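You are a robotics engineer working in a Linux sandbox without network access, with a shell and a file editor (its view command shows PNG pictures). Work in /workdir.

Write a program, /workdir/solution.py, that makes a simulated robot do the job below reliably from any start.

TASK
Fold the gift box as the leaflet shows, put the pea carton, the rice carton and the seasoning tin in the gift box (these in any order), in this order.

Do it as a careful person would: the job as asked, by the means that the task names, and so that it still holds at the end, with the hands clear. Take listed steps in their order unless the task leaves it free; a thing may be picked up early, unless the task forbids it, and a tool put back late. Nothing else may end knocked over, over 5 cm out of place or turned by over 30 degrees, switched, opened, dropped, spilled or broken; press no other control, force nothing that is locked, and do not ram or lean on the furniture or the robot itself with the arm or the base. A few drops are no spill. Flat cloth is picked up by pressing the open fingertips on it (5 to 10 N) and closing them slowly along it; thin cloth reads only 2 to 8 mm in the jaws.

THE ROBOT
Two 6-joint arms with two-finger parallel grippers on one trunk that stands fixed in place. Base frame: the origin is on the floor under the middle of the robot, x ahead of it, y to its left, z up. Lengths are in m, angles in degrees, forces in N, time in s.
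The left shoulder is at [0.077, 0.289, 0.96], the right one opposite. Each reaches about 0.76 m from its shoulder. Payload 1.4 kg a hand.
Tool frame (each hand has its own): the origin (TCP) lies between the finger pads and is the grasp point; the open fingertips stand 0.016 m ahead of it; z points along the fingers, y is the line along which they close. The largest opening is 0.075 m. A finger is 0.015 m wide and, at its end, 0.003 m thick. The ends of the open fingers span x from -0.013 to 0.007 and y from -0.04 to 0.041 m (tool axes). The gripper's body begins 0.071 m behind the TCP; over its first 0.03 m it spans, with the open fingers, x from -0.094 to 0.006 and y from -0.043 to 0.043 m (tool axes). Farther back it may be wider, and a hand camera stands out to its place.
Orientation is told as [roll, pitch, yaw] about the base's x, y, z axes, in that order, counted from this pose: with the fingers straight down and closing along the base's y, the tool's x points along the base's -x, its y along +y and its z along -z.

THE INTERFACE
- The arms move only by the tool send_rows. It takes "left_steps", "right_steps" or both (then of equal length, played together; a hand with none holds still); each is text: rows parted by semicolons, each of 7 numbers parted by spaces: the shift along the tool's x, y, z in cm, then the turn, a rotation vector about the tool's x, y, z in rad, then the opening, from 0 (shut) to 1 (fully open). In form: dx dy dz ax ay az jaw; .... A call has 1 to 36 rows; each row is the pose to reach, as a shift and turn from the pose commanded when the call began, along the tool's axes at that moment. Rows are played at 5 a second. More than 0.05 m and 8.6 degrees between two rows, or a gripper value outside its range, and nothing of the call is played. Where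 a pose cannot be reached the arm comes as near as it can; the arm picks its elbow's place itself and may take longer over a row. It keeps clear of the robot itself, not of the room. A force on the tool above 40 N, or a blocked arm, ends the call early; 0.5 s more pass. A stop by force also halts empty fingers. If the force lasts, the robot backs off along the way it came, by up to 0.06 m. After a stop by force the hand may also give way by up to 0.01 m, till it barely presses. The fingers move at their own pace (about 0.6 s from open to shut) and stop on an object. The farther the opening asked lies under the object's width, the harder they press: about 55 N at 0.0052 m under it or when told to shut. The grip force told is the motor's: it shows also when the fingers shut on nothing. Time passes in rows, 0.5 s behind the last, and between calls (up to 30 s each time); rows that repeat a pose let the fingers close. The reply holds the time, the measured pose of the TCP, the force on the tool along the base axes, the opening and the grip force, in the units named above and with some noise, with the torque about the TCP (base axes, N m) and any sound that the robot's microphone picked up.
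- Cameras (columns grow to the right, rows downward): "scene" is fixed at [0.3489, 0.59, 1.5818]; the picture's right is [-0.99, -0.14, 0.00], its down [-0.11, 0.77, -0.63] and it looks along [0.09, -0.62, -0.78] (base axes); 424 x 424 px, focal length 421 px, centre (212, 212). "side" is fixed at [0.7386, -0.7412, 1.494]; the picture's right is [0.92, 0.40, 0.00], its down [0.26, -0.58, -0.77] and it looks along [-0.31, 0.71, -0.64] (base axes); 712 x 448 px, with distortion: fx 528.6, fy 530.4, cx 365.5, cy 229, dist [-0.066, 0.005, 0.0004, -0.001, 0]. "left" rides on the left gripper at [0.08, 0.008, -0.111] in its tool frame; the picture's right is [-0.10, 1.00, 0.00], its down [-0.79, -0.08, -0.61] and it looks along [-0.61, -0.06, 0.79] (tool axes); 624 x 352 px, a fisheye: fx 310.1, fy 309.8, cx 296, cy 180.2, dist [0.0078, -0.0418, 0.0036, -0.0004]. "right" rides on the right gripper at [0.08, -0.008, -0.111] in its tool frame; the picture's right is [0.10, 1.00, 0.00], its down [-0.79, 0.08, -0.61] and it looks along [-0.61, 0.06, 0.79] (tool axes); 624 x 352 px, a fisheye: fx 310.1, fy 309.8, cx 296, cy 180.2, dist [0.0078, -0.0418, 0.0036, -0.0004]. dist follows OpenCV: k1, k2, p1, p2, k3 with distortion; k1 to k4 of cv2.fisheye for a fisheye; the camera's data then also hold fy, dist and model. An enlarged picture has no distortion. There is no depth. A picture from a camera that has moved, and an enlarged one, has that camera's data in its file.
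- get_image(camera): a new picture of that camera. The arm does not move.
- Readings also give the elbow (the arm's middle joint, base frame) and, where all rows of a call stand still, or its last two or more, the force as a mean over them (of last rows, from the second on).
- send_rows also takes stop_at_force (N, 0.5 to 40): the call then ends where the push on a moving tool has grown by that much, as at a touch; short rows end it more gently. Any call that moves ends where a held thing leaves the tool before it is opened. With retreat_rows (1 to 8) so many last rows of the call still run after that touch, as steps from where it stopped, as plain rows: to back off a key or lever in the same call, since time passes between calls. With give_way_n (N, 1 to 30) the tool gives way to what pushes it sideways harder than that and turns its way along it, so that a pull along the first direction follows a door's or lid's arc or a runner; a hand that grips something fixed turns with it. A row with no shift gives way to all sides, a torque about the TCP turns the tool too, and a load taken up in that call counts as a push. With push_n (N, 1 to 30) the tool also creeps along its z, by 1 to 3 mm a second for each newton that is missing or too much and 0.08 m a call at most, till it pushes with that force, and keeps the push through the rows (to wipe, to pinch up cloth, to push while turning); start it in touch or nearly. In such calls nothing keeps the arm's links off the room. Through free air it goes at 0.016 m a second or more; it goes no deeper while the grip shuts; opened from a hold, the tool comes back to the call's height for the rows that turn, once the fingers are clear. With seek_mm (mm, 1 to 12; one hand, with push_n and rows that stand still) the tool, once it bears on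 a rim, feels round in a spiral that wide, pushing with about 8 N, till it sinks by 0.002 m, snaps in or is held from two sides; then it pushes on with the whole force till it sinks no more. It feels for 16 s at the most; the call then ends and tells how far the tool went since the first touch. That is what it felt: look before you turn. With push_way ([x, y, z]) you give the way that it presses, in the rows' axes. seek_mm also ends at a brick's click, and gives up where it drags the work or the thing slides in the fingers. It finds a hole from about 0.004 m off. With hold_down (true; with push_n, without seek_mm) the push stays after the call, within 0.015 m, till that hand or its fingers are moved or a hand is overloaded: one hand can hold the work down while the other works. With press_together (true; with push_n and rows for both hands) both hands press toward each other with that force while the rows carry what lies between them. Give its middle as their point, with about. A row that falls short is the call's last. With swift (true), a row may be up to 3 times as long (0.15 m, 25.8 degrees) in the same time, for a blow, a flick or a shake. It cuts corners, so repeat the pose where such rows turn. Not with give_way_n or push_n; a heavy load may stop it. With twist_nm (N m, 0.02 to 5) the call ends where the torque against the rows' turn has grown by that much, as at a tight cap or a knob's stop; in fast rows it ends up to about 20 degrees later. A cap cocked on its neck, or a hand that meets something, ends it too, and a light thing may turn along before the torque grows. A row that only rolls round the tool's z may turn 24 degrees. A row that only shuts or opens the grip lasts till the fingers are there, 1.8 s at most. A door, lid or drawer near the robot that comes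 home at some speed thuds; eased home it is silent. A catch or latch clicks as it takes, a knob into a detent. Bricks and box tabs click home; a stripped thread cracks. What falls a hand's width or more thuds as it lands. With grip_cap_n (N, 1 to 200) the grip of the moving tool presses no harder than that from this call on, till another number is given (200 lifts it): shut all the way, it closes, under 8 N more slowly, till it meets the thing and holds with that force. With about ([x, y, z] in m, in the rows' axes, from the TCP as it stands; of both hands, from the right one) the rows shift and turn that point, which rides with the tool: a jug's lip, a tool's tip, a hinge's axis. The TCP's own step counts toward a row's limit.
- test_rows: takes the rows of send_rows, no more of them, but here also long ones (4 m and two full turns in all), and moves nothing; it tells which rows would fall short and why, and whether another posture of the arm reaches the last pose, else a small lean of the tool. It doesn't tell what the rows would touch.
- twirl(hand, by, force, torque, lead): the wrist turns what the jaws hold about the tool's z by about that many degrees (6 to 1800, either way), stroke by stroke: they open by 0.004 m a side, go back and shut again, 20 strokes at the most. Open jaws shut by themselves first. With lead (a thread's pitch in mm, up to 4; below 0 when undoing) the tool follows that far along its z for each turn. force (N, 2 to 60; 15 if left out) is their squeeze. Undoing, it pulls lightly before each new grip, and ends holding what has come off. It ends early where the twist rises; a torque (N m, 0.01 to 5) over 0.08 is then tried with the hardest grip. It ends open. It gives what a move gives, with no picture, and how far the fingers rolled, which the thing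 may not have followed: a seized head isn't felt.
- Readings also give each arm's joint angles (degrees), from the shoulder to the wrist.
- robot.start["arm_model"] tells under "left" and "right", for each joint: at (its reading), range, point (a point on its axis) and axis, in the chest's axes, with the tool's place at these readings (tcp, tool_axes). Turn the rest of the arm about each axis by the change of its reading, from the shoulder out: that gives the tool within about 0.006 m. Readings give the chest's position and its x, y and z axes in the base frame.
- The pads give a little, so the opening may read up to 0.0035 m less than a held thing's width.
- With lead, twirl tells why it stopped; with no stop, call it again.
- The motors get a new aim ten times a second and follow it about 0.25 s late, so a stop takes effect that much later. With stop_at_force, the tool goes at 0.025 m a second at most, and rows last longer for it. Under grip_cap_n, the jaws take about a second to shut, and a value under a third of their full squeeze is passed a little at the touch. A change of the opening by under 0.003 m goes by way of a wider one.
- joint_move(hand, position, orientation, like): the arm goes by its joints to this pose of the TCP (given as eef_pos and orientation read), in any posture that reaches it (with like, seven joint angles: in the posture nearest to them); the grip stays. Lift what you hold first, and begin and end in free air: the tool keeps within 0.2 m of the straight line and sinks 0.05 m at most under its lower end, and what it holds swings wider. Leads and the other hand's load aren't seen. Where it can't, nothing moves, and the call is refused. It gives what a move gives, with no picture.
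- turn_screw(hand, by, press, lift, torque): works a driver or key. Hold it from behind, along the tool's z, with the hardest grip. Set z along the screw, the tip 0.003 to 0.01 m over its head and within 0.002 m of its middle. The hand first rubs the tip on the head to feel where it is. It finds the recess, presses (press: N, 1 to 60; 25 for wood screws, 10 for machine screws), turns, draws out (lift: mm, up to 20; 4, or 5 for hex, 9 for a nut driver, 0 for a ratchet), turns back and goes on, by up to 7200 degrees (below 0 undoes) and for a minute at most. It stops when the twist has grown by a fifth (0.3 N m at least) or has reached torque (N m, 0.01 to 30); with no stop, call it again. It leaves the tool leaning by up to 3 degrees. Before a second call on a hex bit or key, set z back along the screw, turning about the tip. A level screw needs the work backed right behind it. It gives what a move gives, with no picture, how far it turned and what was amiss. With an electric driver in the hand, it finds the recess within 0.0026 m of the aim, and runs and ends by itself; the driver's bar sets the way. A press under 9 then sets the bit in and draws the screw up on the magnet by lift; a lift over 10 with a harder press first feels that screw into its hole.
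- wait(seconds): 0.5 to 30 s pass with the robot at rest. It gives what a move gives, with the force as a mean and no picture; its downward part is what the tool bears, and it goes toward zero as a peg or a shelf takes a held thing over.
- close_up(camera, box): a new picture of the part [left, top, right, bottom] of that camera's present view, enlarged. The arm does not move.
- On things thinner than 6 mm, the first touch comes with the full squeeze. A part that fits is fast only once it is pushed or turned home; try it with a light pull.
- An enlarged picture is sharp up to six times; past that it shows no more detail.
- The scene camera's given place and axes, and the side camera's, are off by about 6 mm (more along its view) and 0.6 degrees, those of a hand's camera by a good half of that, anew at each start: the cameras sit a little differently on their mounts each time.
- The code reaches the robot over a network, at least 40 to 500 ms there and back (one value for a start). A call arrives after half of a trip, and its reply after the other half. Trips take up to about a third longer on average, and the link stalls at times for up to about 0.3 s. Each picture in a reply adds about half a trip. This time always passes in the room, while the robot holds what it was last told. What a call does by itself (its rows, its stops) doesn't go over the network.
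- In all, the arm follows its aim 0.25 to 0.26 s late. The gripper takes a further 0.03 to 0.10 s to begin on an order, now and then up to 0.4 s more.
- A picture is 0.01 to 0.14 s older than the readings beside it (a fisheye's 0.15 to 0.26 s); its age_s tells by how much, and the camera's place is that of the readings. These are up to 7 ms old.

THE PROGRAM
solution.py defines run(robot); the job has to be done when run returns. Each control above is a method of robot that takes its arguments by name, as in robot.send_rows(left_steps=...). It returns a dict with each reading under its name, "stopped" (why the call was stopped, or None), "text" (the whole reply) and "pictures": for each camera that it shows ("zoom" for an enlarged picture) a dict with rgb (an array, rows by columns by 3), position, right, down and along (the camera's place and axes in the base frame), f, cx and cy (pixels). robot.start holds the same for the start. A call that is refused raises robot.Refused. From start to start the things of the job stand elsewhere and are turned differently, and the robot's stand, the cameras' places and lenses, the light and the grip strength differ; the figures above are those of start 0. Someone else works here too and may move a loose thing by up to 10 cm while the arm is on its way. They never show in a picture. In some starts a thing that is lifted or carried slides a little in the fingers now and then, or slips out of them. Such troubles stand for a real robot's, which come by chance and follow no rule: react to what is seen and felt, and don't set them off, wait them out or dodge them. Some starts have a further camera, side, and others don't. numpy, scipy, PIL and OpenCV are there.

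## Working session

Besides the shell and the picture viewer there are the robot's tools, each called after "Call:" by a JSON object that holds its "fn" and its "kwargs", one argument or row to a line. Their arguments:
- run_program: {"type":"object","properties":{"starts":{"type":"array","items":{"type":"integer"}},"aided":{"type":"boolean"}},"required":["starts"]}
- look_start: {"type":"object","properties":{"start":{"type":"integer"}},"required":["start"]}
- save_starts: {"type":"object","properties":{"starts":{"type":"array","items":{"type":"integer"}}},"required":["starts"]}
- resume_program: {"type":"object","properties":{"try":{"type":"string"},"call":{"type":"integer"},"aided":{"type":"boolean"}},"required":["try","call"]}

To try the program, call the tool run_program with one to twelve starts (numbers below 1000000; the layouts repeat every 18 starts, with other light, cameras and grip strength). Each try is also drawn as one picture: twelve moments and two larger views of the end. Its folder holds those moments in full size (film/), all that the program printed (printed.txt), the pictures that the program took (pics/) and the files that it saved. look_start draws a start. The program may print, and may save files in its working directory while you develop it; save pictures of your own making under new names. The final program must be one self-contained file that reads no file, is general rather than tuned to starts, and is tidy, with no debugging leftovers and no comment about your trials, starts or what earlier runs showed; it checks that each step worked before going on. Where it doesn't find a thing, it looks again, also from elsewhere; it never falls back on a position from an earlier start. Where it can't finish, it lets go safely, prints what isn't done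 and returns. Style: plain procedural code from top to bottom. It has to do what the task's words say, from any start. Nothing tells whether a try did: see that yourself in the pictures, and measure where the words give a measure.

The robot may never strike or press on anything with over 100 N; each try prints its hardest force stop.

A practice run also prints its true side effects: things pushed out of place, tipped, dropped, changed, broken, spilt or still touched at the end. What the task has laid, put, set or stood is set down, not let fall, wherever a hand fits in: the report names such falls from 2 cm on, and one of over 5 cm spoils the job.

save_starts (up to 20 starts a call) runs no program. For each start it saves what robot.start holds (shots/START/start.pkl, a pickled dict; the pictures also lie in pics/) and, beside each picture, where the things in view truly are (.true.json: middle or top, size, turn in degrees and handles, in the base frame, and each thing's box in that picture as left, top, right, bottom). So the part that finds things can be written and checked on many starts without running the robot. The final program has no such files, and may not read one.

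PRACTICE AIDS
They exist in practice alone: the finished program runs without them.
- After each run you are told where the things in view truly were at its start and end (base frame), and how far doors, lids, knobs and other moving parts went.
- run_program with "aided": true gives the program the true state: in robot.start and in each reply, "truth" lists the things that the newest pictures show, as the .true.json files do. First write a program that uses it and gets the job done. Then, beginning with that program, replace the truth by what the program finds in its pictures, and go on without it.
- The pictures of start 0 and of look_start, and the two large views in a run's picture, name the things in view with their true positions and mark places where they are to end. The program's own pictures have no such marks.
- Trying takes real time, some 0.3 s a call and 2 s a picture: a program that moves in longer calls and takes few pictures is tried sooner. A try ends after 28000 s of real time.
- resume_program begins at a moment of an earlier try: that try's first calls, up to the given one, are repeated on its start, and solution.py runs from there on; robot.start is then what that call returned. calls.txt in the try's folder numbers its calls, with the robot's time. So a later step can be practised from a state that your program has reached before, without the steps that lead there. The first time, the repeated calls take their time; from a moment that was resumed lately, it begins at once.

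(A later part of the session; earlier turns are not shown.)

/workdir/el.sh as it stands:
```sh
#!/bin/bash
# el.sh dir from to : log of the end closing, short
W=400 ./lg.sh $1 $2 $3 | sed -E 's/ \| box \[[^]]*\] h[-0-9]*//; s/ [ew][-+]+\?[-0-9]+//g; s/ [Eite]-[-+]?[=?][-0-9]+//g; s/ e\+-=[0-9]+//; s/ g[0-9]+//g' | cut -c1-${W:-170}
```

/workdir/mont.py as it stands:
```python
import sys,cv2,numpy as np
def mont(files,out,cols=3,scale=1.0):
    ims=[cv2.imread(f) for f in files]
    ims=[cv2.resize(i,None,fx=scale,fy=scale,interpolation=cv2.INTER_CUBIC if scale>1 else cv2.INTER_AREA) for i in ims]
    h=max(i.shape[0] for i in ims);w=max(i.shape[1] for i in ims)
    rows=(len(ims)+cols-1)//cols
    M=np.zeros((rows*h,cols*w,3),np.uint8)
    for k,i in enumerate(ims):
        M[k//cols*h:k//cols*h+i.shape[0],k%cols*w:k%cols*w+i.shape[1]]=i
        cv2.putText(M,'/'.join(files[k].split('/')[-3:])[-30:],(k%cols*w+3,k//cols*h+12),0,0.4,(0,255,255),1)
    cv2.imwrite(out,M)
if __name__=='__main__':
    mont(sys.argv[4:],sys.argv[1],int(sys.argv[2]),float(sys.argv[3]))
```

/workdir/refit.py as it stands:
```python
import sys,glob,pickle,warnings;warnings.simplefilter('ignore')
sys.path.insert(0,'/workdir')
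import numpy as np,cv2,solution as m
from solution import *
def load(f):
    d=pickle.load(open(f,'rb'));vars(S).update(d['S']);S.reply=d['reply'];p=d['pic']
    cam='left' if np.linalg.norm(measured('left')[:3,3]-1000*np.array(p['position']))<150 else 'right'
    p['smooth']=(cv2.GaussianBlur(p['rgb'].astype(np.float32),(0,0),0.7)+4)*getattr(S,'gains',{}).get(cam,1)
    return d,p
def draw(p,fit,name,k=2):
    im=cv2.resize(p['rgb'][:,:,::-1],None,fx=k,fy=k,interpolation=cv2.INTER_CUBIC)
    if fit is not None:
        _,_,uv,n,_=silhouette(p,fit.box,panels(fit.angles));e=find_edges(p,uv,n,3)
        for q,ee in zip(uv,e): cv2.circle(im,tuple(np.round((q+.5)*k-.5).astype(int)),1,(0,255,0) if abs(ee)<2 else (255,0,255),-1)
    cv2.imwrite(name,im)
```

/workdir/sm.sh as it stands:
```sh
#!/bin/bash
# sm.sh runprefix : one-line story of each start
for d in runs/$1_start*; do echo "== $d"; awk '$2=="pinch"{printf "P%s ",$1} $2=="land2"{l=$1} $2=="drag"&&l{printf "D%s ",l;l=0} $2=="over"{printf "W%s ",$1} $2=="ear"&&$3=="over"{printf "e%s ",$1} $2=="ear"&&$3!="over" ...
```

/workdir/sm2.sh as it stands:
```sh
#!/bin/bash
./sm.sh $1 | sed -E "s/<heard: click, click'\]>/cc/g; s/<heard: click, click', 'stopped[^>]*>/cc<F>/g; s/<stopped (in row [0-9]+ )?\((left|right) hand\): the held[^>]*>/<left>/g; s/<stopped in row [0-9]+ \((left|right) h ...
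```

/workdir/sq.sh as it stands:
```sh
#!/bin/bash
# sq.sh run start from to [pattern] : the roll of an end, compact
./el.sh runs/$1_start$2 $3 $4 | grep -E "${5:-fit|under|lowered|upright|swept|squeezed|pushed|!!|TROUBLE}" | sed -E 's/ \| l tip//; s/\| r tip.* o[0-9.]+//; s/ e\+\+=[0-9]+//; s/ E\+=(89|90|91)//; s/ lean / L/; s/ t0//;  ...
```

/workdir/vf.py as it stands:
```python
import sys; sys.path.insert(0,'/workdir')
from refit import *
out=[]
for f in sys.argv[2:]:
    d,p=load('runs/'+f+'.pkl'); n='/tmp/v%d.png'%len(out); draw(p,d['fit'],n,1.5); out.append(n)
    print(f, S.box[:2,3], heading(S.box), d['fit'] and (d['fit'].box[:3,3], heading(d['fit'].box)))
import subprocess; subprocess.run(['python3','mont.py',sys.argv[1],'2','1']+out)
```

```bash
cd /workdir; ./sm2.sh 063 | cut -c1-700; ./sq.sh 063 48 200 760 | cut -c1-170 | head -130
```

```text
46L D D P W P W C ge ge C ge ge U Q cc p T C U Q cc p T L C G down-4.7 G down3.4 G L down8.9 OK 
48D D D P W C P W C ge ge C ge ge U Q Q p p p p Q p p p p Q p p p p Q p p p p   [ 714 TROUBLE close_end: the tabs of an end wall have not clicked home ] <left> Q p p p p Q p p p p Q p p p p Q p p p p   [ 976 TROUBLE close_end: the tabs of an end wall have not clicked home ] C Q p p p p Q p p p p Q p p <F> p p Q p p p p   [1256 TROUBLE close_end: the tabs of an end wall have not clicked home ] Q p p p p Q p p p p Q p p p p Q p p p p   [1517 TROUBLE close_end: the tabs of an end wall have not clicked home ]   [1530 GAVE UP the tabs of an end wall have not clicked home] 
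50L D D D P W P W C ge ge C ge ge U <left> Q p cc p T   [ 482 TROUBLE close_end: the end flap does not come upright ] T C U Q Q cc p T L C G down-6.2 G down-2.0 G down-5.6 OK 
54L D D D P <F> W P L W C ge ge C ge ge U <left> <left> <left> <left> Q p <F> p cc p T C U Q Q p p <F> cc p T L C G down-4.8 G down-1.1 G down-1.4 OK 
55L D D P W P L W C ge ge C ge ge U Q cc p T C U Q cc p T L C G down-5.2 G down-4.6 G down-1.0 OK 
56D D P W P W C ge ge C ge ge U Q Q cc p T C U <left> Q cc p T C G down0.7 G down-0.4 G L down-1.2 OK 

 208 fit23 115/0 w- 20~3(22) w+ 87~2(87)
 240 fit24 107/0 w- 80~2(80) w+ 87~1(87)
 244 fit26 102/0 w+ 80~2(80) w- 87~1(87)
 267 fit27 110/0 w+ 81~1(82) w- 88~1(86)
 281 fit28 103/0 e++ -1~1(-1) e-+ -11~1(-11) w+ 81~1(82) w- 86~1(85)
 314 fit29 98/0 e-+ -11~1(-11) w+ 81~2(82) w- 86~1(84)
 347 fit30 99/0 w+ 82~1(82) w- 87~1(87)
 358 fit32 96/0 w+ 87~1(87) w- 81~2(82)
 384 fit33 121/0 w+ 87~1(88) w- 82~1(82)
 399 fit34 100/0 e++ -10~1(-11) e-+ -1~1(-1) w+ 88~1(88) w- 85~1(92)
 431 fit35 80/0 e-+ -1~1(-1) w+ 88~2(73) w- 86~1(92)
 464 fit36 79/0 w+ 87~2(73) w- 86~1(92)
 468 fit38 115/0 E+ 1~3(0) t+ -1~4(0) i+ -0~4(-0)
 480 under [-2 200 21] L-42 F [2 3 -2] o0  t10 w-=86
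 482 lowered [-0 202 20] L-41 F [0 2 -1] o0  t5 E 13 i 7 t 8 w-=92
 487 upright [-4 109 45] L-12 F [1 6 3] o0 t5 i 2 t 2 w-=92
 490 swept [-1 136 78] L-24 F [-1 0 -1] o60 t6 i 5 t 6 w-=92
 494 swept [2 105 47] L-27 F [1 3 5] o60 t6 i 45 t 38 w-=92 w 74
 496 swept [5 100 36] L-5 F [1 5 10] o32 i 96 t 18 w-=86 w 76
 498 swept [5 104 32] F [-1 0 15] o29 i 106 t 19 w-=86 w 77
 499 squeezed [5 106 31] F [1 2 17] o23 i 113 t 20 w-=86 w 78
 501 swept [5 103 21] F [1 -1 9] o26 i 110 t 33 w-=86 w 80
 503 squeezed [5 109 18] F [-0 1 9] o9 i 125 t 50 w-=86 w 82
 506 pushed [6 111 -4] F [-0 -1 13] o9 i 120 t 59 w-=86 w 83
 514 pushed [4 114 -6] F [-1 0 14] o9 t3 i 119 t 61 w-=90 w 84
 522 pushed [3 114 -5] F [-1 0 12] o9 t2 i 119 t 61 w-=88 w 84
 531 pushed [4 114 -6] F [-0 1 11] o9 t2 i 119 t 61 w-=88 w 84
 539 fit39 125/0 E+ 49~2(52) t+ 52~3(34) i+ 60~4(72)
 544 fit40 142/0 E+ 48~2(52) t+ 52~3(34) i+ 60~4(72)
 554 upright [-5 84 56] L-34 F [0 7 1] o60 t7 i 72 t 34 w-=92 w 82
 556 swept [-4 90 51] L-29 F [-0 2 2] o59 t7 i 72 t 34 w-=92 w 82
 558 swept [-0 101 24] L-3 F [1 3 3] o30 t6 i 98 t 44 w-=92 w 83
 560 swept [-0 106 13] F [-1 1 2] o26 t6 i 108 t 48 w-=92 w 83
 562 squeezed [-0 113 13] L2 F [-1 2 1] o8 t6 i 123 t 56 w-=92 w 83
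 565 pushed [2 111 3] F [-1 0 20] o9 i 119 t 61 w-=87 w 83
 572 pushed [2 112 -2] F [-1 1 15] o9 i 118 t 62 w-=86 w 84
 580 pushed [0 112 8] F [-1 0 24] o8 t4 i 120 t 60 w-=91 w 84
 589 pushed [1 112 -5] F [0 1 11] o9 t2 i 119 t 61 w-=89 w 84
 597 fit41 130/0 E+ 50~2(52) t+ 51~3(34) i+ 60~4(73)
 602 fit42 142/0 E+ 50~2(52) t+ 51~3(34) i+ 60~4(73)
 612 upright [-3 83 55] L-33 F [1 5 -3] o60 t7 i 73 t 34 w-=92 w 82
 614 swept [-3 89 49] L-30 F [-2 2 1] o60 t7 i 73 t 34 w-=92 w 82
 616 swept [-1 102 25] L-3 F [0 4 0] o31 t7 i 96 t 42 w-=92 w 83
 619 swept [0 111 12] F [-1 0 2] o16 t7 i 118 t 51 w-=92 w 83
 620 squeezed [0 114 12] F [-0 5 0] o8 t7 i 123 t 56 w-=92 w 83
 623 pushed [3 111 1] F [-0 1 17] o9 t1 i 119 t 61 w-=88 w 83
 631 pushed [-1 111 7] F [1 -0 24] o8 t4 i 120 t 60 w-=91 w 84
 639 pushed [-2 111 -2] F [-0 1 14] o9 t4 i 119 t 60 w-=90 w 84
 647 pushed [-4 111 6] F [-0 2 22] o8 t5 i 120 t 59 w-=92 w 84
 656 fit43 148/0 E+ 48~2(52) t+ 52~3(34) i+ 61~4(73)
 660 fit44 137/0 E+ 48~2(52) t+ 52~4(34) i+ 61~4(73)
 670 upright [-4 85 56] L-33 F [-0 6 0] o60 t6 i 73 t 34 w-=92 w 82
 672 swept [-4 90 51] L-30 F [-2 3 0] o60 t6 i 73 t 34 w-=92 w 82
 675 swept [-1 102 24] L-3 F [-0 3 4] o31 t6 i 99 t 45 w-=92 w 83
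 677 swept [-0 107 13] F [-1 -0 1] o25 t6 i 110 t 49 w-=92 w 83
 678 squeezed [0 114 13] L2 F [0 3 1] o8 t6 i 123 t 56 w-=92 w 83
 682 pushed [1 111 3] F [0 0 18] o9 t1 i 119 t 61 w-=88 w 83
 689 pushed [-2 112 9] F [-2 0 25] o8 t4 i 120 t 60 w-=91 w 84
 697 pushed [-0 112 -0] F [0 2 15] o9 i 118 t 62 w-=86 w 84
 706 pushed [-2 111 -0] F [-0 1 16] o9 t4 i 119 t 60 w-=91 w 84
 714 fit45 140/0 E+ 49~2(52) t+ 52~3(35) i+ 61~4(73)
 714 TROUBLE close_end: the tabs of an end wall have not clicked home [-26 124 127] F [-1 
 732 fit46 109/0 w+ 85~2(84) w- 84~1(82)
 745 fit47 153/0 E+ 48~2(51) t+ 50~4(35) i+ 60~4(73)
 755 upright [-6 85 57] L-33 F [0 8 0] o60 t6 i 73 t 35 w-=92 w 82
 757 swept [-6 90 51] L-29 F [-0 3 1] o59 t6 i 73 t 35 w-=92 w 82
 760 swept [-2 102 25] L-3 F [-0 4 3] o29 t6 i 103 t 46 w-=92 w 82
 !! ['stopped in row 3 (left hand): the held thing left the tool; the commanded pose is no
```

```bash
cd /workdir && awk '$1>=380 && $1<=466' runs/063_start48/log.txt | cut -c1-260; awk '$1>=399 && $1<=431' runs/063_start48/moves.txt | cut -c1-230
```

```text
 384 fit33 121/0.000 d[-16.4  -2.3   2.1  -0.    0.8   0.8] sd[2.5 0.7 1.3] w+ 87~1(88) w- 82~1(82)
 392 take | r tip [-71.6 -53.5  29.9] lean -4.2 F [-0. -1. -1.] o2.0 g55 | box [337, 236, 742] h86 t0 e--=89 e+-=86 e++=-11 w-=86 w+=88
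 395 held | r tip [-71.1 -55.1  25.7] lean -4.5 F [-0. -2.  7.] o2.0 g55 | box [336, 236, 747] h86 t6 e--=89 e+-=86 e++=-11 w-=92 w+=88
 399 fit34 100/0.000 d[ 2.6 -5.3  2.2  0.6 -0.1 -3.1] sd[3.  1.5 1.3] e++ -10~1(-11) e-+ -1~1(-1) w+ 88~1(88) w- 85~1(92)
 408 ear | l tip [ 65.7 150.7  29.1] lean -0.1 F [ 2.  0. -0.] o2.0 g55 | box [337, 235, 747] h86 t6 e--=89 e+-=86 e++=5 w-=92 w+=84
 421 ear over | l tip [ 33.2 100.1  31. ] lean 8.5 F [-4.  8.  0.] o4.6 g55 | r tip [-65.8 -61.1  26.3] lean -6.5 F [ 1. -3. 10.] o2.9 g55 | box [334, 238, 745] h95 t5 e--=89 e+-=86 e++=132 w-=89 w+=71
 431 fit35 80/0.000 d[-0.7 -2.7 -0.2 -0.7  0.2  1.1] sd[3.5 2.1 1.3] e-+ -1~1(-1) w+ 88~2(73) w- 86~1(92)
 440 ear | l tip [-61.4 151.6  31.8] lean -1.6 F [-2. -1.  0.] o2.3 g55 | box [337, 229, 747] h85 t5 e--=89 e-+=4 e+-=86 e++=78 w-=92 w+?73
 453 ear over | l tip [-44.9  77.3  30.1] lean 4.4 F [ 9.  9. -6.] o2.0 g55 | r tip [-75.7 -54.9  25. ] lean -4.5 F [-6. -6.  8.] o2.6 g55 | box [335, 226, 746] h82 t5 e--=89 e-+=148 e+-=86 e++=78 w-=90 w+=73
 464 fit36 79/0.000 d[ 3.4  0.6  2.3 -1.6  0.8 -1.1] sd[2.6 2.1 1.1] w+ 87~2(73) w- 86~1(92)
 464 SAVE state037
401.6 l at [421.4 372.8 847.3] rpy [ -4.4   0.7 -89.4] aim-at [ 3.8 -0.2 -1.1] rot [ 0.  -0.5  0.1] F [-2.1  0.1 -0.4] M [0.0, 0.04, -0.01] o74.8 g0 q [ -4.  30.  98.  56.  91. -93.]
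403.1 l at [425.9 373.2 822.7] rpy [ -3.6   0.8 -89.4] aim-at [-0.7 -0.6 -1.5] rot [-0.1  0.3  0.1] F [ 0.  -0.2  0.4] M [0.0, -0.01, 0.0] o49.6 g0 q [ -4.  32. 100.  51.  91. -94.]
404.6 l at [425.7 372.6 788.3] rpy [ -3.6   0.8 -89.4] aim-at [-0.5 -0.  -2.1] rot [-0.1  0.3  0.1] F [-0.3 -0.3  0.7] M [-0.01, 0.01, 0.0] o49.6 g0 q [ -4.  36. 103.  44.  91. -93.]
405.6 l at [424.1 373.7 785.7] rpy [ -3.8   0.7 -89.2] aim-at [ 0.7 -1.1 -1.2] rot [-0.   0.2 -0. ] F [-2.5 -0.4  0. ] M [0.05, -0.03, 0.0] o49.6 g0 q [ -4.  36. 103.  44.  91. -93.]
407.7 l at [413.9 372.8 784.3] rpy [ -4.    0.5 -89.3] aim-at [-0.3  1.1  1.9] rot [ 0.2 -0.1  0. ] F [ 1.6  0.2 -0.3] M [0.07, -0.01, 0.04] o2.0 g55 q [ -4.  35. 106.  43.  91. -94.]
414.1 l at [377.8 323.5 786.3] rpy [12.1 -1.9 50.1] aim-at [ 31.8 -33.4  -0.1] rot [-6.5 -5.8 18.5] F [-5.3  7.4  1.1] M [0.01, 0.03, -2.7] o4.6 g55 q [ -5.  36. 104.  47. 100.  46.]
414.1 r at [265.  163.9 781.6] rpy [ -5.9 -29.1  96. ] aim-at [-19.4 -27.2 -33.9] rot [-6.5  5.3 -4.9] F [ 2.1 -5.9 10.3] M [0.73, -0.08, 1.14] o2.9 g55 q [ 65.  46.  88.  17.  81. -27.]
420.9 l at [378.9 322.3 785.9] rpy [12.  -2.3 52. ] aim-at [ 30.7 -32.2   0.3] rot [-6.7 -5.6 16.6] F [-3.3  7.8  0.1] M [0.14, 0.03, -2.43] o4.6 g55 q [ -5.  36. 104.  48. 100.  48.]
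424.4 l at [380.2 335.7 787.5] rpy [ 0.4  2.2 -3. ] aim-at [-7.9 -0.7 -1.3] rot [ 0.1  1.7 -1.3] F [1.  0.8 1.1] M [-0.32, -0.05, 0.12] o2.0 g55 q [ -5.  35. 105.  42.  91.  -8.]
424.4 r at [259.5 164.7 781.8] rpy [ -3.9 -29.2  91.2] aim-at [-13.9 -28.  -34.1] rot [-6.4  3.7 -1. ] F [ 0.5 -0.6  7.2] M [-0.18, -0.06, 0.04] o2.0 g55 q [ 66.  46.  88.  17.  82. -22.]
425.6 l at [377.2 335.3 787.7] rpy [ 0.3  3.  -3.7] aim-at [-4.9 -0.3 -1.5] rot [ 0.2  0.9 -0.6] F [0.4 1.1 0.4] M [0.03, 0.03, 0.01] o25.2 g0 q [ -5.  35. 105.  43.  91.  -8.]
427.0 l at [368.8 334.7 853.9] rpy [ 0.1  4.2 -4. ] aim-at [3.5 0.3 2.3] rot [ 0.3 -0.3 -0.3] F [-0.8  0.3 -1.1] M [-0.02, -0.06, -0.02] o25.2 g0 q [ -5.  28. 101.  56.  91.  -9.]
428.3 l at [368.5 334.8 854.1] rpy [ 0.   4.3 -4.2] aim-at [3.8 0.2 2.1] rot [ 0.4 -0.4 -0.1] F [-0.5 -0.6 -1.4] M [0.04, -0.02, 0.03] o74.8 g0 q [ -5.  28. 101.  56.  91.  -9.]
428.3 r at [259.2 164.5 780.9] rpy [ -3.8 -29.3  91. ] aim-at [-13.6 -27.8 -33.2] rot [-6.5  3.6 -0.9] F [-0.1 -1.2  5.5] M [0.34, -0.15, 0.03] o2.0 g55 q [ 66.  46.  88.  17.  82. -22.]
429.9 l at [351.5 391.5 874.8] rpy [ -3.8   0.3 -94.1] aim-at [-2.1  0.4  0.4] rot [ 0.1  0.1 -0.2] F [ 3.2  0.8 -0.5] M [0.0, 0.04, -0.01] o74.8 g0 q [  -9.   13.  115.   56.   91. -103.]
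```

```bash
cd /workdir && cat sq.sh; for d in runs/05[69]_* runs/06[03]_*; do echo -n "$d: "; grep "lowered" $d/log.txt | grep -o "w[+-][=?][0-9]*" | tr '\n' ' '; echo -n " | ears: "; grep "ear over" $d/log.txt | grep -o "w+[=?][0-9]*" | tr '\n' ' ';  echo; done
```

```text
#!/bin/bash
# sq.sh run start from to [pattern] : the roll of an end, compact
./el.sh runs/$1_start$2 $3 $4 | grep -E "${5:-fit|under|lowered|upright|swept|squeezed|pushed|!!|TROUBLE}" | sed -E 's/ \| l tip//; s/\| r tip.* o[0-9.]+//; s/ e\+\+=[0-9]+//; s/ E\+=(89|90|91)//; s/ lean / L/; s/ t0//; s/(\.[0-9]+)//g; s/[+]=/ /g; s/ d\[[^]]*\]//; s/heard: //' | cut -c1-90
runs/056_start25: w-=86 w+?91 w-=91 w+?86  | ears: w+=89 w+=81 w+=90 w+=91 
runs/056_start32: w-=84 w+?91 w-=90 w+?85  | ears: w+=90 w+=80 w+=89 w+=91 
runs/056_start34: w-=87 w+?89 w-=89 w+?91  | ears: w+=85 w+=81 w+=88 w+=89 
runs/056_start36: w-=84 w+=88 w-=90 w+?85  | ears: w+=89 w+=82 w+=86 w+=88 
runs/056_start37: w-=88 w+?87 w-=90 w+?87  | ears: w+=85 w+=81 w+=85 w+=87 
runs/056_start38: w-=89 w+?87 w-=91 w+?89  | ears: w+=84 w+=81 w+=85 w+?87 
runs/056_start39: w-=91 w+?87 w-=89 w+?91  | ears: w+=85 w+=83 w+=86 w+=87 
runs/056_start40: w-=85 w+=92 w-=91 w+?85  | ears: w+=90 w+=82 w+=89 w+=92 
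runs/059_start41: w-=86 w+=91 w-=90 w+?88  | ears: w+=88 w+=82 w+=89 w+=91 
runs/059_start42: w-=86 w+?91 w-=91 w+?86  | ears: w+=86 w+=81 w+=88 w+=91 
runs/059_start43: w-=87 w+?91 w-=91 w+?86  | ears: w+=88 w+=81 w+=89 w+=91 
runs/059_start44: w-=88 w+?89 w-=91 w+?88  | ears: w+=88 w+=82 w+=87 w+=89 
runs/059_start45:  | ears: 
runs/059_start46: w-=89 w+?87 w-=88 w+?90  | ears: w+=85 w+=84 w+=86 w+=87 
runs/059_start47: w-=85 w+?91 w-=91 w+?85  | ears: w+=91 w+=81 w+=89 w+=91 
runs/059_start48: w-=91 w+?84 w-=90 w+?91  | ears: w+=89 w+=82 w+=81 w+=84 
runs/060_start43: w-=86 w+?91 w-=91 w+?86  | ears: w+=88 w+=81 w+=89 w+=91 
runs/060_start45: w-=87 w+?91 w-=90 w+?88  | ears: w+=88 w+=82 w+=89 w+=91 
runs/060_start49: w-=88 w+?88 w-=91 w+?87  | ears: w+=85 w+=82 w+=86 w+=89 
runs/060_start50: w-=85 w+=91 w-=90 w+?85  | ears: w+=88 w+=80 w+=90 w+=91 
runs/060_start51: w-=86 w+?90 w-=91 w+?86  | ears: w+=88 w+=81 w+=89 w+=90 
runs/060_start52: w-=87 w+?89 w-=89 w+?90  | ears: w+=87 w+=83 w+=88 w+=89 
runs/060_start53: w-=86 w+?83 w-=90 w+?86  | ears: w+=88 w+=81 w+=81 w+=83 
runs/060_start54: w-=83 w+=89 w-=88 w+?91  | ears: w+=89 w+=82 w+=88 w+=89 
runs/063_start46: w-=91 w+?86 w-=88 w+?91  | ears: w+=86 w+=83 w+=85 w+=86 
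runs/063_start48: w-=92 w+?73  | ears: w+=88 w+=82 w+=71 w+=73 
runs/063_start50: w-=85 w+?90 w-=90 w+?86  | ears: w+=88 w+=80 w+=89 w+=90 
runs/063_start54: w-=84 w+=90 w-=90 w+?91  | ears: w+=89 w+=83 w+=89 w+=90 
runs/063_start55: w-=88 w+?89 w-=90 w+?90  | ears: w+=87 w+=82 w+=88 w+=89 
runs/063_start56: w-=89 w+?87 w-=91 w+?89  | ears: w+=84 w+=82 w+=85 w+?87 
```

```bash
cd /workdir && cat > ears.py <<'E'
import re,sys,glob,numpy as np
for d in sorted(sum([glob.glob('runs/'+g) for g in sys.argv[1:]],[])):
    try: L=open(d+'/log.txt').read().split('\n'); M=open(d+'/moves.txt').read().split('\n')
    except: continue
    mv=[]
    for m in M:
        x=re.match(r'\s*([\d.]+) l at .* rot \[(.*?)\] F \[(.*?)\] M \[(.*?)\] o([\d.]+)',m)
        if x: mv.append((float(x[1]),x[2].split(),x[3].split(),x[4].split(','),x[5]))
    row=[]
    for i,l in enumerate(L):
        if 'ear over' in l:
            t=float(l.split()[0]); m=[v for v in mv if v[0]<=t+0.6][-1]
            pre=[p for p in L[:i] if ' ear |' in p][-1]
            tilt=re.search(r' t(\d+) ',pre)[1]
            e=max(int(v) for v in re.findall(r'e[+-]\+[=?](-?\d+)',l))
            side='+' if float(re.search(r'tip \[\s*(-?[\d.]+)',pre)[1])>0 else '-'
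            w=re.search(r'w\%s[=?](\d+)'%side,l)[1]; w0=re.search(r'w\%s[=?](\d+)'%side,pre)[1]
            row.append('%s t%s e%d w%s>%s M%4.1f o%s'%(side,tilt,e,w0,w,abs(float(m[3][2])),m[4]))
    print(d[5:].replace('start',''),' | '.join(row))
E
python3 ears.py '056_*' '059_*' '060_*' '063_*'
```

```text
056_25 + t1 e153 w92>89 M 0.9 o2.4 | - t0 e146 w85>84 M 1.6 o2.0 | + t0 e154 w92>90 M 1.0 o2.6 | - t0 e150 w86>84 M 1.3 o2.2
056_32 + t1 e153 w92>90 M 0.9 o2.8 | - t0 e148 w86>83 M 1.6 o2.2 | + t0 e155 w90>89 M 0.9 o2.5 | - t0 e159 w84>84 M 0.5 o2.3
056_34 + t0 e150 w90>85 M 1.1 o3.3 | - t0 e148 w86>84 M 1.6 o2.1 | + t0 e152 w90>88 M 0.9 o3.0 | - t0 e152 w86>85 M 1.1 o2.1
056_36 + t0 e156 w92>89 M 0.5 o2.2 | - t0 e148 w85>85 M 1.7 o2.0 | + t1 e151 w90>86 M 1.1 o2.4 | - t0 e150 w84>84 M 1.2 o2.0
056_37 + t0 e143 w90>85 M 1.4 o3.6 | - t0 e147 w88>86 M 1.8 o2.4 | + t0 e139 w91>85 M 1.5 o4.8 | - t0 e148 w87>85 M 1.5 o2.4
056_38 + t0 e155 w81>84 M 0.5 o2.2 | - t0 e147 w90>88 M 2.1 o2.3 | + t0 e157 w90>85 M 0.4 o2.2 | - t0 e152 w88>88 M 1.2 o2.2
056_39 + t0 e149 w90>85 M 1.2 o3.3 | - t0 e148 w87>84 M 1.8 o2.1 | + t0 e146 w90>86 M 1.3 o3.7 | - t0 e148 w86>84 M 1.8 o2.1
056_40 + t1 e155 w92>90 M 0.6 o2.2 | - t0 e148 w85>83 M 1.6 o2.2 | + t0 e160 w91>89 M 0.4 o1.9 | - t0 e150 w85>83 M 1.5 o2.2
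059_41 + t1 e154 w92>88 M 0.7 o2.2 | - t0 e144 w85>84 M 1.9 o2.2 | + t0 e156 w91>89 M 0.7 o2.2 | - t0 e148 w85>83 M 1.6 o2.2
059_42 + t1 e154 w90>86 M 0.7 o2.4 | - t0 e154 w87>86 M 0.9 o2.2 | + t0 e162 w87>88 M 0.1 o2.0 | - t0 e160 w87>86 M 0.3 o2.2
059_43 + t1 e148 w91>88 M 1.3 o3.0 | - t0 e148 w86>85 M 1.5 o2.2 | + t0 e152 w90>89 M 1.0 o2.6 | - t0 e150 w86>84 M 1.5 o2.2
059_44 + t0 e155 w92>88 M 0.7 o2.3 | - t0 e148 w87>84 M 1.6 o2.2 | + t0 e154 w90>87 M 0.9 o2.4 | - t0 e148 w87>85 M 1.7 o2.2
059_45 
059_46 + t0 e146 w91>85 M 1.3 o3.5 | - t0 e144 w86>84 M 2.1 o2.2 | + t0 e147 w90>86 M 1.3 o3.5 | - t0 e149 w86>84 M 1.5 o2.0
059_47 + t0 e155 w93>91 M 0.7 o2.3 | - t0 e149 w85>83 M 1.6 o2.3 | + t0 e153 w91>89 M 1.1 o2.8 | - t0 e149 w85>83 M 1.6 o2.3
059_48 + t0 e153 w91>89 M 0.9 o2.6 | - t0 e149 w86>84 M 1.3 o2.0 | + t3 e138 w87>81 M 1.9 o4.3 | - t5 e148 w92>88 M 1.4 o2.3
060_43 + t1 e150 w91>88 M 1.0 o2.2 | - t0 e149 w86>84 M 1.4 o2.2 | + t0 e150 w91>89 M 1.2 o3.0 | - t0 e149 w86>84 M 1.5 o2.2
060_45 + t1 e154 w92>88 M 0.9 o2.3 | - t0 e161 w86>85 M 0.1 o2.0 | + t0 e157 w90>89 M 0.6 o2.3 | - t0 e162 w86>85 M 0.1 o2.0
060_49 + t1 e156 w90>85 M 0.5 o2.2 | - t0 e148 w86>85 M 1.6 o2.2 | + t0 e156 w88>86 M 0.6 o2.2 | - t0 e149 w87>86 M 1.4 o2.2
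060_50 + t1 e153 w90>88 M 1.0 o2.5 | - t0 e148 w86>84 M 1.5 o2.2 | + t0 e157 w90>90 M 0.7 o2.5 | - t0 e160 w85>85 M 0.3 o2.2
060_51 + t0 e150 w90>88 M 1.2 o2.5 | - t0 e146 w86>84 M 1.7 o2.0 | + t0 e151 w91>89 M 1.2 o3.1 | - t0 e150 w85>84 M 1.4 o2.2
060_52 + t0 e150 w91>87 M 1.0 o3.0 | - t0 e147 w86>84 M 1.8 o2.1 | + t0 e154 w91>88 M 0.9 o2.7 | - t0 e148 w85>83 M 1.6 o2.1
060_53 + t1 e145 w92>88 M 1.3 o3.8 | - t0 e142 w87>83 M 2.1 o2.6 | + t0 e134 w90>81 M 1.8 o6.1 | - t0 e147 w85>84 M 1.5 o2.6
060_54 + t1 e157 w92>89 M 0.5 o2.1 | - t0 e148 w84>83 M 1.5 o2.1 | + t1 e150 w92>88 M 1.1 o2.8 | - t0 e150 w83>83 M 1.2 o2.1
063_46 + t0 e149 w91>86 M 1.2 o3.0 | - t0 e146 w88>85 M 1.9 o2.2 | + t0 e144 w90>85 M 1.4 o4.0 | - t0 e150 w87>85 M 1.4 o2.0
063_48 + t0 e152 w91>88 M 1.1 o2.6 | - t0 e149 w86>84 M 1.4 o2.0 | + t6 e132 w84>71 M 2.4 o4.6 | - t5 e148 w92>90 M 1.4 o2.0
063_50 + t1 e155 w90>88 M 0.6 o2.2 | - t0 e148 w86>84 M 1.5 o2.2 | + t0 e156 w90>89 M 0.7 o2.5 | - t0 e161 w86>85 M 0.2 o2.2
063_54 + t0 e157 w92>89 M 0.4 o2.1 | - t0 e149 w84>84 M 1.4 o2.1 | + t0 e154 w92>89 M 0.8 o2.4 | - t0 e150 w84>83 M 1.3 o2.1
063_55 + t0 e154 w90>87 M 0.8 o2.5 | - t0 e146 w88>86 M 1.8 o2.5 | + t0 e154 w89>88 M 0.8 o2.5 | - t0 e148 w88>86 M 1.7 o2.2
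063_56 + t0 e159 w82>84 M 0.1 o2.3 | - t0 e147 w89>88 M 1.8 o2.3 | + t0 e160 w85>85 M 0.1 o2.3 | - t0 e154 w88>88 M 0.7 o2.3
```

```bash
cd /workdir && cat st.sh src/x6.py; grep SAVE runs/063_start48/log.txt; awk '$2>=344 && $2<=349 || $2>=462 && $2<=466' runs/063_start48/calls.txt; awk '$1>=440 && $1<=505' runs/063_start50/log.txt | cut -c1-240; grep -B3 -A2 "force" runs/063_start54/log.txt | cut -c1-220
```

```text
#!/bin/bash
# st.sh state.pkl|fit.pkl -> src/state.py holding STATE
python3 - "$1" <<'PY'
import sys,pickle,base64
d=pickle.load(open(sys.argv[1],'rb'))
if 'pic' in d: d=d['S']
d.pop('dbgcam',None)
open('/workdir/src/state.py','w').write("STATE = '%s'\n"%base64.b64encode(pickle.dumps(d)).decode())
PY


def run(robot):
    begin(robot); dbg_load(STATE); hand = 'left'
    height = 12
    dbg('start', hand)
    for cap in (12, 8, 5):
        move(hand, at_flap(-1, 103, height + 2, 0, 15), jaw=15, grip_cap_n=200); dbg('eased', hand)
        grip(hand, cap); dbg('grip %d' % cap, hand)
        for f in (14, 22, 30):
            move(hand, at_flap(-1, 109.5, height, 0, force=(0, f)), step=5, rest=2); dbg('pushed %d' % f, hand)
            if S.clicks: break
        relax(hand)
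        if S.clicks: break
 240 SAVE state025
 347 SAVE state031
 464 SAVE state037
202 344.2 s send_rows
203 345.8 s joint_move
204 347.3 s wait
205 347.6 s get_image
264 462.5 s joint_move
265 464.0 s wait
266 464.3 s get_image
 449 top | l tip [ -2.7 111.3  62.8] lean -0.3 F [-2. -0. 25.] o69.8 g0 | box [357, 233, 741] h85 t0 e--=88 e-+=90 e+-=86 e++=90 E+=90 i+=91 t+=89 w-=85 w+=90
 455 fit38 196/0.003 d[-10.1 -25.5   2.7   0.3  -1.7   0.5] sd[1.3 3.  1.3] E+ 56~3(89) t+ 47~4(89) i+ 57~4(90)
 462 fit39 118/0.000 d[ 3.3 17.6  0.5 -0.   0.1 -2.8] sd[2.7 1.9 1.4] w+ 89~3(90) w- 87~1(85)
 468 take | r tip [-71.  -53.5  28.8] lean -3.9 F [-0. -1. -0.] o2.2 g52 | box [363, 232, 742] h86 t1 e--=88 e-+=90 e+-=86 e++=90 E+=89 i+=90 t+=89 w-=85 w+?90
 471 held | r tip [-70.9 -55.   27.3] lean -3.9 F [-0. -0.  8.] o2.2 g52 | box [363, 232, 742] h86 t1 e--=88 e-+=90 e+-=86 e++=90 E+=89 i+=90 t+=89 w-=85 w+?90
 473 fit40 107/0.000 d[ 4.9  7.6 -3.2 -2.5  0.2  1. ] sd[2.3 2.3 1.5] E+ 82~2(89) t+ 87~5(89) i+ 93~5(90)
 482 upright | l tip [ 20.7 118.   49.5] lean -26.8 F [ 2. 12. -1.] o58.9 g0 | box [367, 207, 742] h80 t0 e--=88 e-+=91 e+-=86 e++=91 E+=90 i+=90 t+=89 w-=85 w+?90
 482 TROUBLE close_end: the end flap does not come upright | l tip [ 20.7 118.   49.5] lean -26.8 F [ 2. 12. -1.] o58.9 g0 | r tip [-76.4 -78.8  27.1] lean -2.4 F [-1. -5. 14.] o2.2 g52 | box [367, 207, 742] h80 t0 e--=88 e-+=91 e+-=86 e++=
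 497 fit41 129/0.000 d[  0.4 -27.2   1.6  -1.   -0.   -3.9] sd[1.3 1.5 1.2] 
 503 take | r tip [-70.3 -52.7  29.2] lean -1.2 F [1. 1. 2.] o2.2 g52 | box [369, 211, 742] h83 t0 e--=88 e-+=90 e+-=86 e++?90 E+=89 i+=90 t+=89 w-=86 w+=90
 101 land2 | l tip [91.1  5.3 -0.3] lean 2.3 F [-0. -1. 26.] o74.9 g0 | box [321, 314, 741] h-5 t0 
 107 pinch | l tip [90.3  5.6  1.6] lean 2.5 F [ 0. -1. 26.] o68.3 g16 | box [321, 312, 741] h-5 t0 
 109    tilt | l tip [82.   2.6 19.1] lean -38.3 F [ 5. -1. 20.] o60.5 g8 | box [321, 312, 741] h-5 t0 w+=52
   !! ['stopped in row 1 (left hand): the force on the tool passed its limit at 40 N (the readings are from after the stop); the commanded']
 115 fit18 126/0.000 d[ 0.8  2.1  0.8  0.4 -0.   0.1] sd[2.8 1.7 1.7] w+ 19~3(22) w- -0~2(0)
 121 astride | l tip [111.5   3.5  21.1] lean 44.7 F [7. 1. 5.] o30.4 g0 | box [321, 317, 741] h-5 t0 w+=22
--
 447 swept | l tip [  4.3 100.5  13.8] lean -1.4 F [-1. -1.  3.] o26.2 g2 | box [352, 237, 742] h84 t0 e--=89 e-+=90 e+-=87 e++=91 E+=89 i+=68 t+=91 w-=85 w+=90
 448 squeezed | l tip [  4.8 106.8  13.7] lean -0.2 F [-0.  1.  5.] o8.8 g37 | box [352, 236, 742] h84 t0 e--=89 e-+=90 e+-=87 e++=90 E+=90 i+=110 t+=70 w-=84 w+=90
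 451 pushed | l tip [  4.7 110.5  12.4] lean -0.2 F [-2.  0. 28.] o8.8 g36 | box [352, 236, 742] h84 t0 e--=89 e-+=90 e+-=87 e++=90 E+=90 i+=110 t+=70 w-=84 w+=90
   !! ['stopped in row 2 (left hand): the force on the tool passed its limit at 40 N (the readings are from after the stop); the commanded']
 459 pushed | l tip [  5.7 109.9   3.1] lean 0.1 F [-0.  1. 20.] o9.1 g12 | box [352, 236, 742] h84 t0 e--=89 e-+=90 e+-=87 e++=90 E+=90 i+=105 t+=76 w-=84 w+=90
   !! ['heard: click, click']
--
 568 squeezed | l tip [  2.1 109.8  10.1] lean 1.1 F [0. 2. 5.] o8.8 g37 | box [353, 244, 741] h84 t0 e--=90 e-+=90 e+-=90 e++=90 E-=90 E+=90 i-=91 i+=111 t-=89 t+=69 w-=86 w+?91
 571 pushed | l tip [  1.4 110.7   8.9] lean 0.7 F [-1. -0. 25.] o8.8 g37 | box [353, 244, 741] h84 t0 e--=90 e-+=90 e+-=90 e++=90 E-=90 E+=90 i-=91 i+=111 t-=89 t+=69 w-=86 w+?91
 579 pushed | l tip [  2.1 110.6  11.7] lean 0.4 F [ 0.  1. 28.] o8.8 g34 | box [353, 245, 741] h85 t0 e--=90 e-+=90 e+-=90 e++=90 E-=90 E+=90 i-=91 i+=110 t-=89 t+=70 w-=86 w+?91
   !! ['stopped in row 2 (left hand): the force on the tool passed its limit at 40 N (the readings are from after the stop); the commanded']
   !! ['heard: click, click']
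 587 pushed | l tip [  3.4 109.6  -1.7] lean -0.2 F [-1.  1. 17.] o9.1 g10 | box [353, 244, 741] h85 t0 e--=90 e-+=90 e+-=90 e++=90 E-=90 E+=90 i-=91 i+=99 t-=88 t+=81 w-=86 w+?91
```

```bash
cd /workdir && awk '$1>=447 && $1<=460' runs/063_start54/moves.txt | cut -c1-200; awk '$1>=106 && $1<=113' runs/063_start54/moves.txt | cut -c1-200; python3 vf.py v.png 063_start50/fit038 063_start50/fit037 063_start50/fit040
```

```text
448.2 l at [354.7 344.6 768.5] rpy [ 2.   1.1 -3.4] aim-at [-4.9 -2.6 -4.5] rot [0.2 0.8 0.5] F [0.  1.2 5.4] M [0.12, -0.03, -0.19] o8.8 g37 q [ -6.  33. 115.  33.  92.  -9.]
451.3 l at [354.6 345.  767.2] rpy [ 2.   1.2 -3.5] aim-at [ -9.4  -7.8 -39.1] rot [-1.9  0.4  0.9] F [-2.3  0.4 27.8] M [0.11, -0.27, -0.14] o8.8 g36 q [ -6.  33. 115.  33.  92. -10.]
452.3 l at [355.5 344.2 759.2] rpy [ 2.   0.6 -3.3] aim-at [-0.9  0.8  8. ] rot [ 0.   0.6 -0.2] F [0.7 0.2 0.3] M [-0.02, -0.01, 0.03] o13.6 g0 q [ -6.  34. 116.  31.  92.  -9.]
453.8 l at [354.  346.3 773.7] rpy [ 2.8  0.9 -3.3] aim-at [-4.  -2.6  9.5] rot [-0.5  1.   0.4] F [-0.1  1.  -2.5] M [-0.01, -0.05, 0.01] o14.0 g2 q [ -6.  32. 115.  34.  93.  -9.]
453.8 r at [278.4 171.4 784.1] rpy [ -2.7 -27.8  82.2] aim-at [-1.4 -2.8 -1.2] rot [-0.7  0.3 -0.1] F [-1.1 -0.8  1.8] M [0.27, -0.12, -0.03] o2.1 g55 q [ 65.  50.  81.  22.  85. -16.]
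455.1 l at [354.7 348.9 775.6] rpy [ 3.5  0.9 -3.4] aim-at [-4.7 -5.2  7.6] rot [-1.2  1.1  0.5] F [ 1.3  1.4 -3.1] M [-0.02, -0.06, -0.1] o9.1 g13 q [ -6.  31. 115.  34.  94.  -9.]
455.1 r at [278.7 172.3 784.3] rpy [ -2.8 -28.1  82.2] aim-at [-1.7 -3.7 -1.4] rot [-1.   0.4 -0.1] F [ 0.2 -1.7  1. ] M [0.37, -0.13, -0.01] o2.1 g55 q [ 65.  50.  81.  22.  85. -16.]
459.0 l at [355.3 344.3 757.9] rpy [ 2.3  0.4 -3.5] aim-at [-10.1  -7.1 -29.8] rot [-2.2  1.2  0.9] F [-0.4  1.3 19.9] M [-0.03, -0.06, -0.06] o9.1 g12 q [ -6.  34. 116.  30.  92.  -9.]
459.0 r at [276.7 168.1 783.1] rpy [ -2.3 -27.   81.9] aim-at [ 0.3  0.5 -0.2] rot [ 0.1 -0.2  0. ] F [ 0.2  0.4 -0.9] M [-0.11, 0.06, 0.09] o2.1 g55 q [ 65.  50.  81.  23.  84. -15.]
107.1 l at [321.3 225.5 756.8] rpy [ 5.1  1.7 -3.4] aim-at [  0.8  -6.7 -30.6] rot [-2.4 -1.2  0.6] F [-0.8 -0.1 25.9] M [0.44, -0.11, -0.04] o68.3 g16 q [ 17.  32. 120.  30.  94.  13.]
109.2 l at [319.5 244.7 771.3] rpy [-35.7   2.2  -3.4] aim-at [ 16.9  41.5 -45.4] rot [12.3 -6.9 -4.6] F [-1.1 -4.9 20. ] M [0.27, 0.13, 0.06] o60.5 g8 q [ -7.  35. 120.  34.  55. -13.]
110.0 l at [315.8 238.  778.8] rpy [-38.3   3.7  -2.2] aim-at [ 20.6  48.2 -52.9] rot [14.8 -8.4 -5.9] F [0.8 0.5 0.3] M [-0.04, 0.01, 0.03] o57.0 g0 q [ -7.  35. 120.  36.  53. -12.]
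112.2 l at [318.1 258.7 833. ] rpy [-36.1   2.6  -3.4] aim-at [-0.1 -2.2  9.3] rot [-2.1  1.2  1.3] F [-0.3 -0.2 -1.1] M [-0.03, -0.08, 0.0] o74.9 g0 q [-10.  26. 116.  49.  56. -16.]
063_start50/fit038 [371.4 231.8] 86.03935865176702 (array([369.3, 204.8, 734.6]), np.float64(86.53240181113814))
063_start50/fit037 [356.5 232.4] 86.14177673955182 (array([376.1, 229.4, 732.2]), np.float64(86.02430217187617))
063_start50/fit040 [364.7 223.8] 83.71744785876115 (array([377.1, 224.4, 737.1]), np.float64(84.68523634916708))
```

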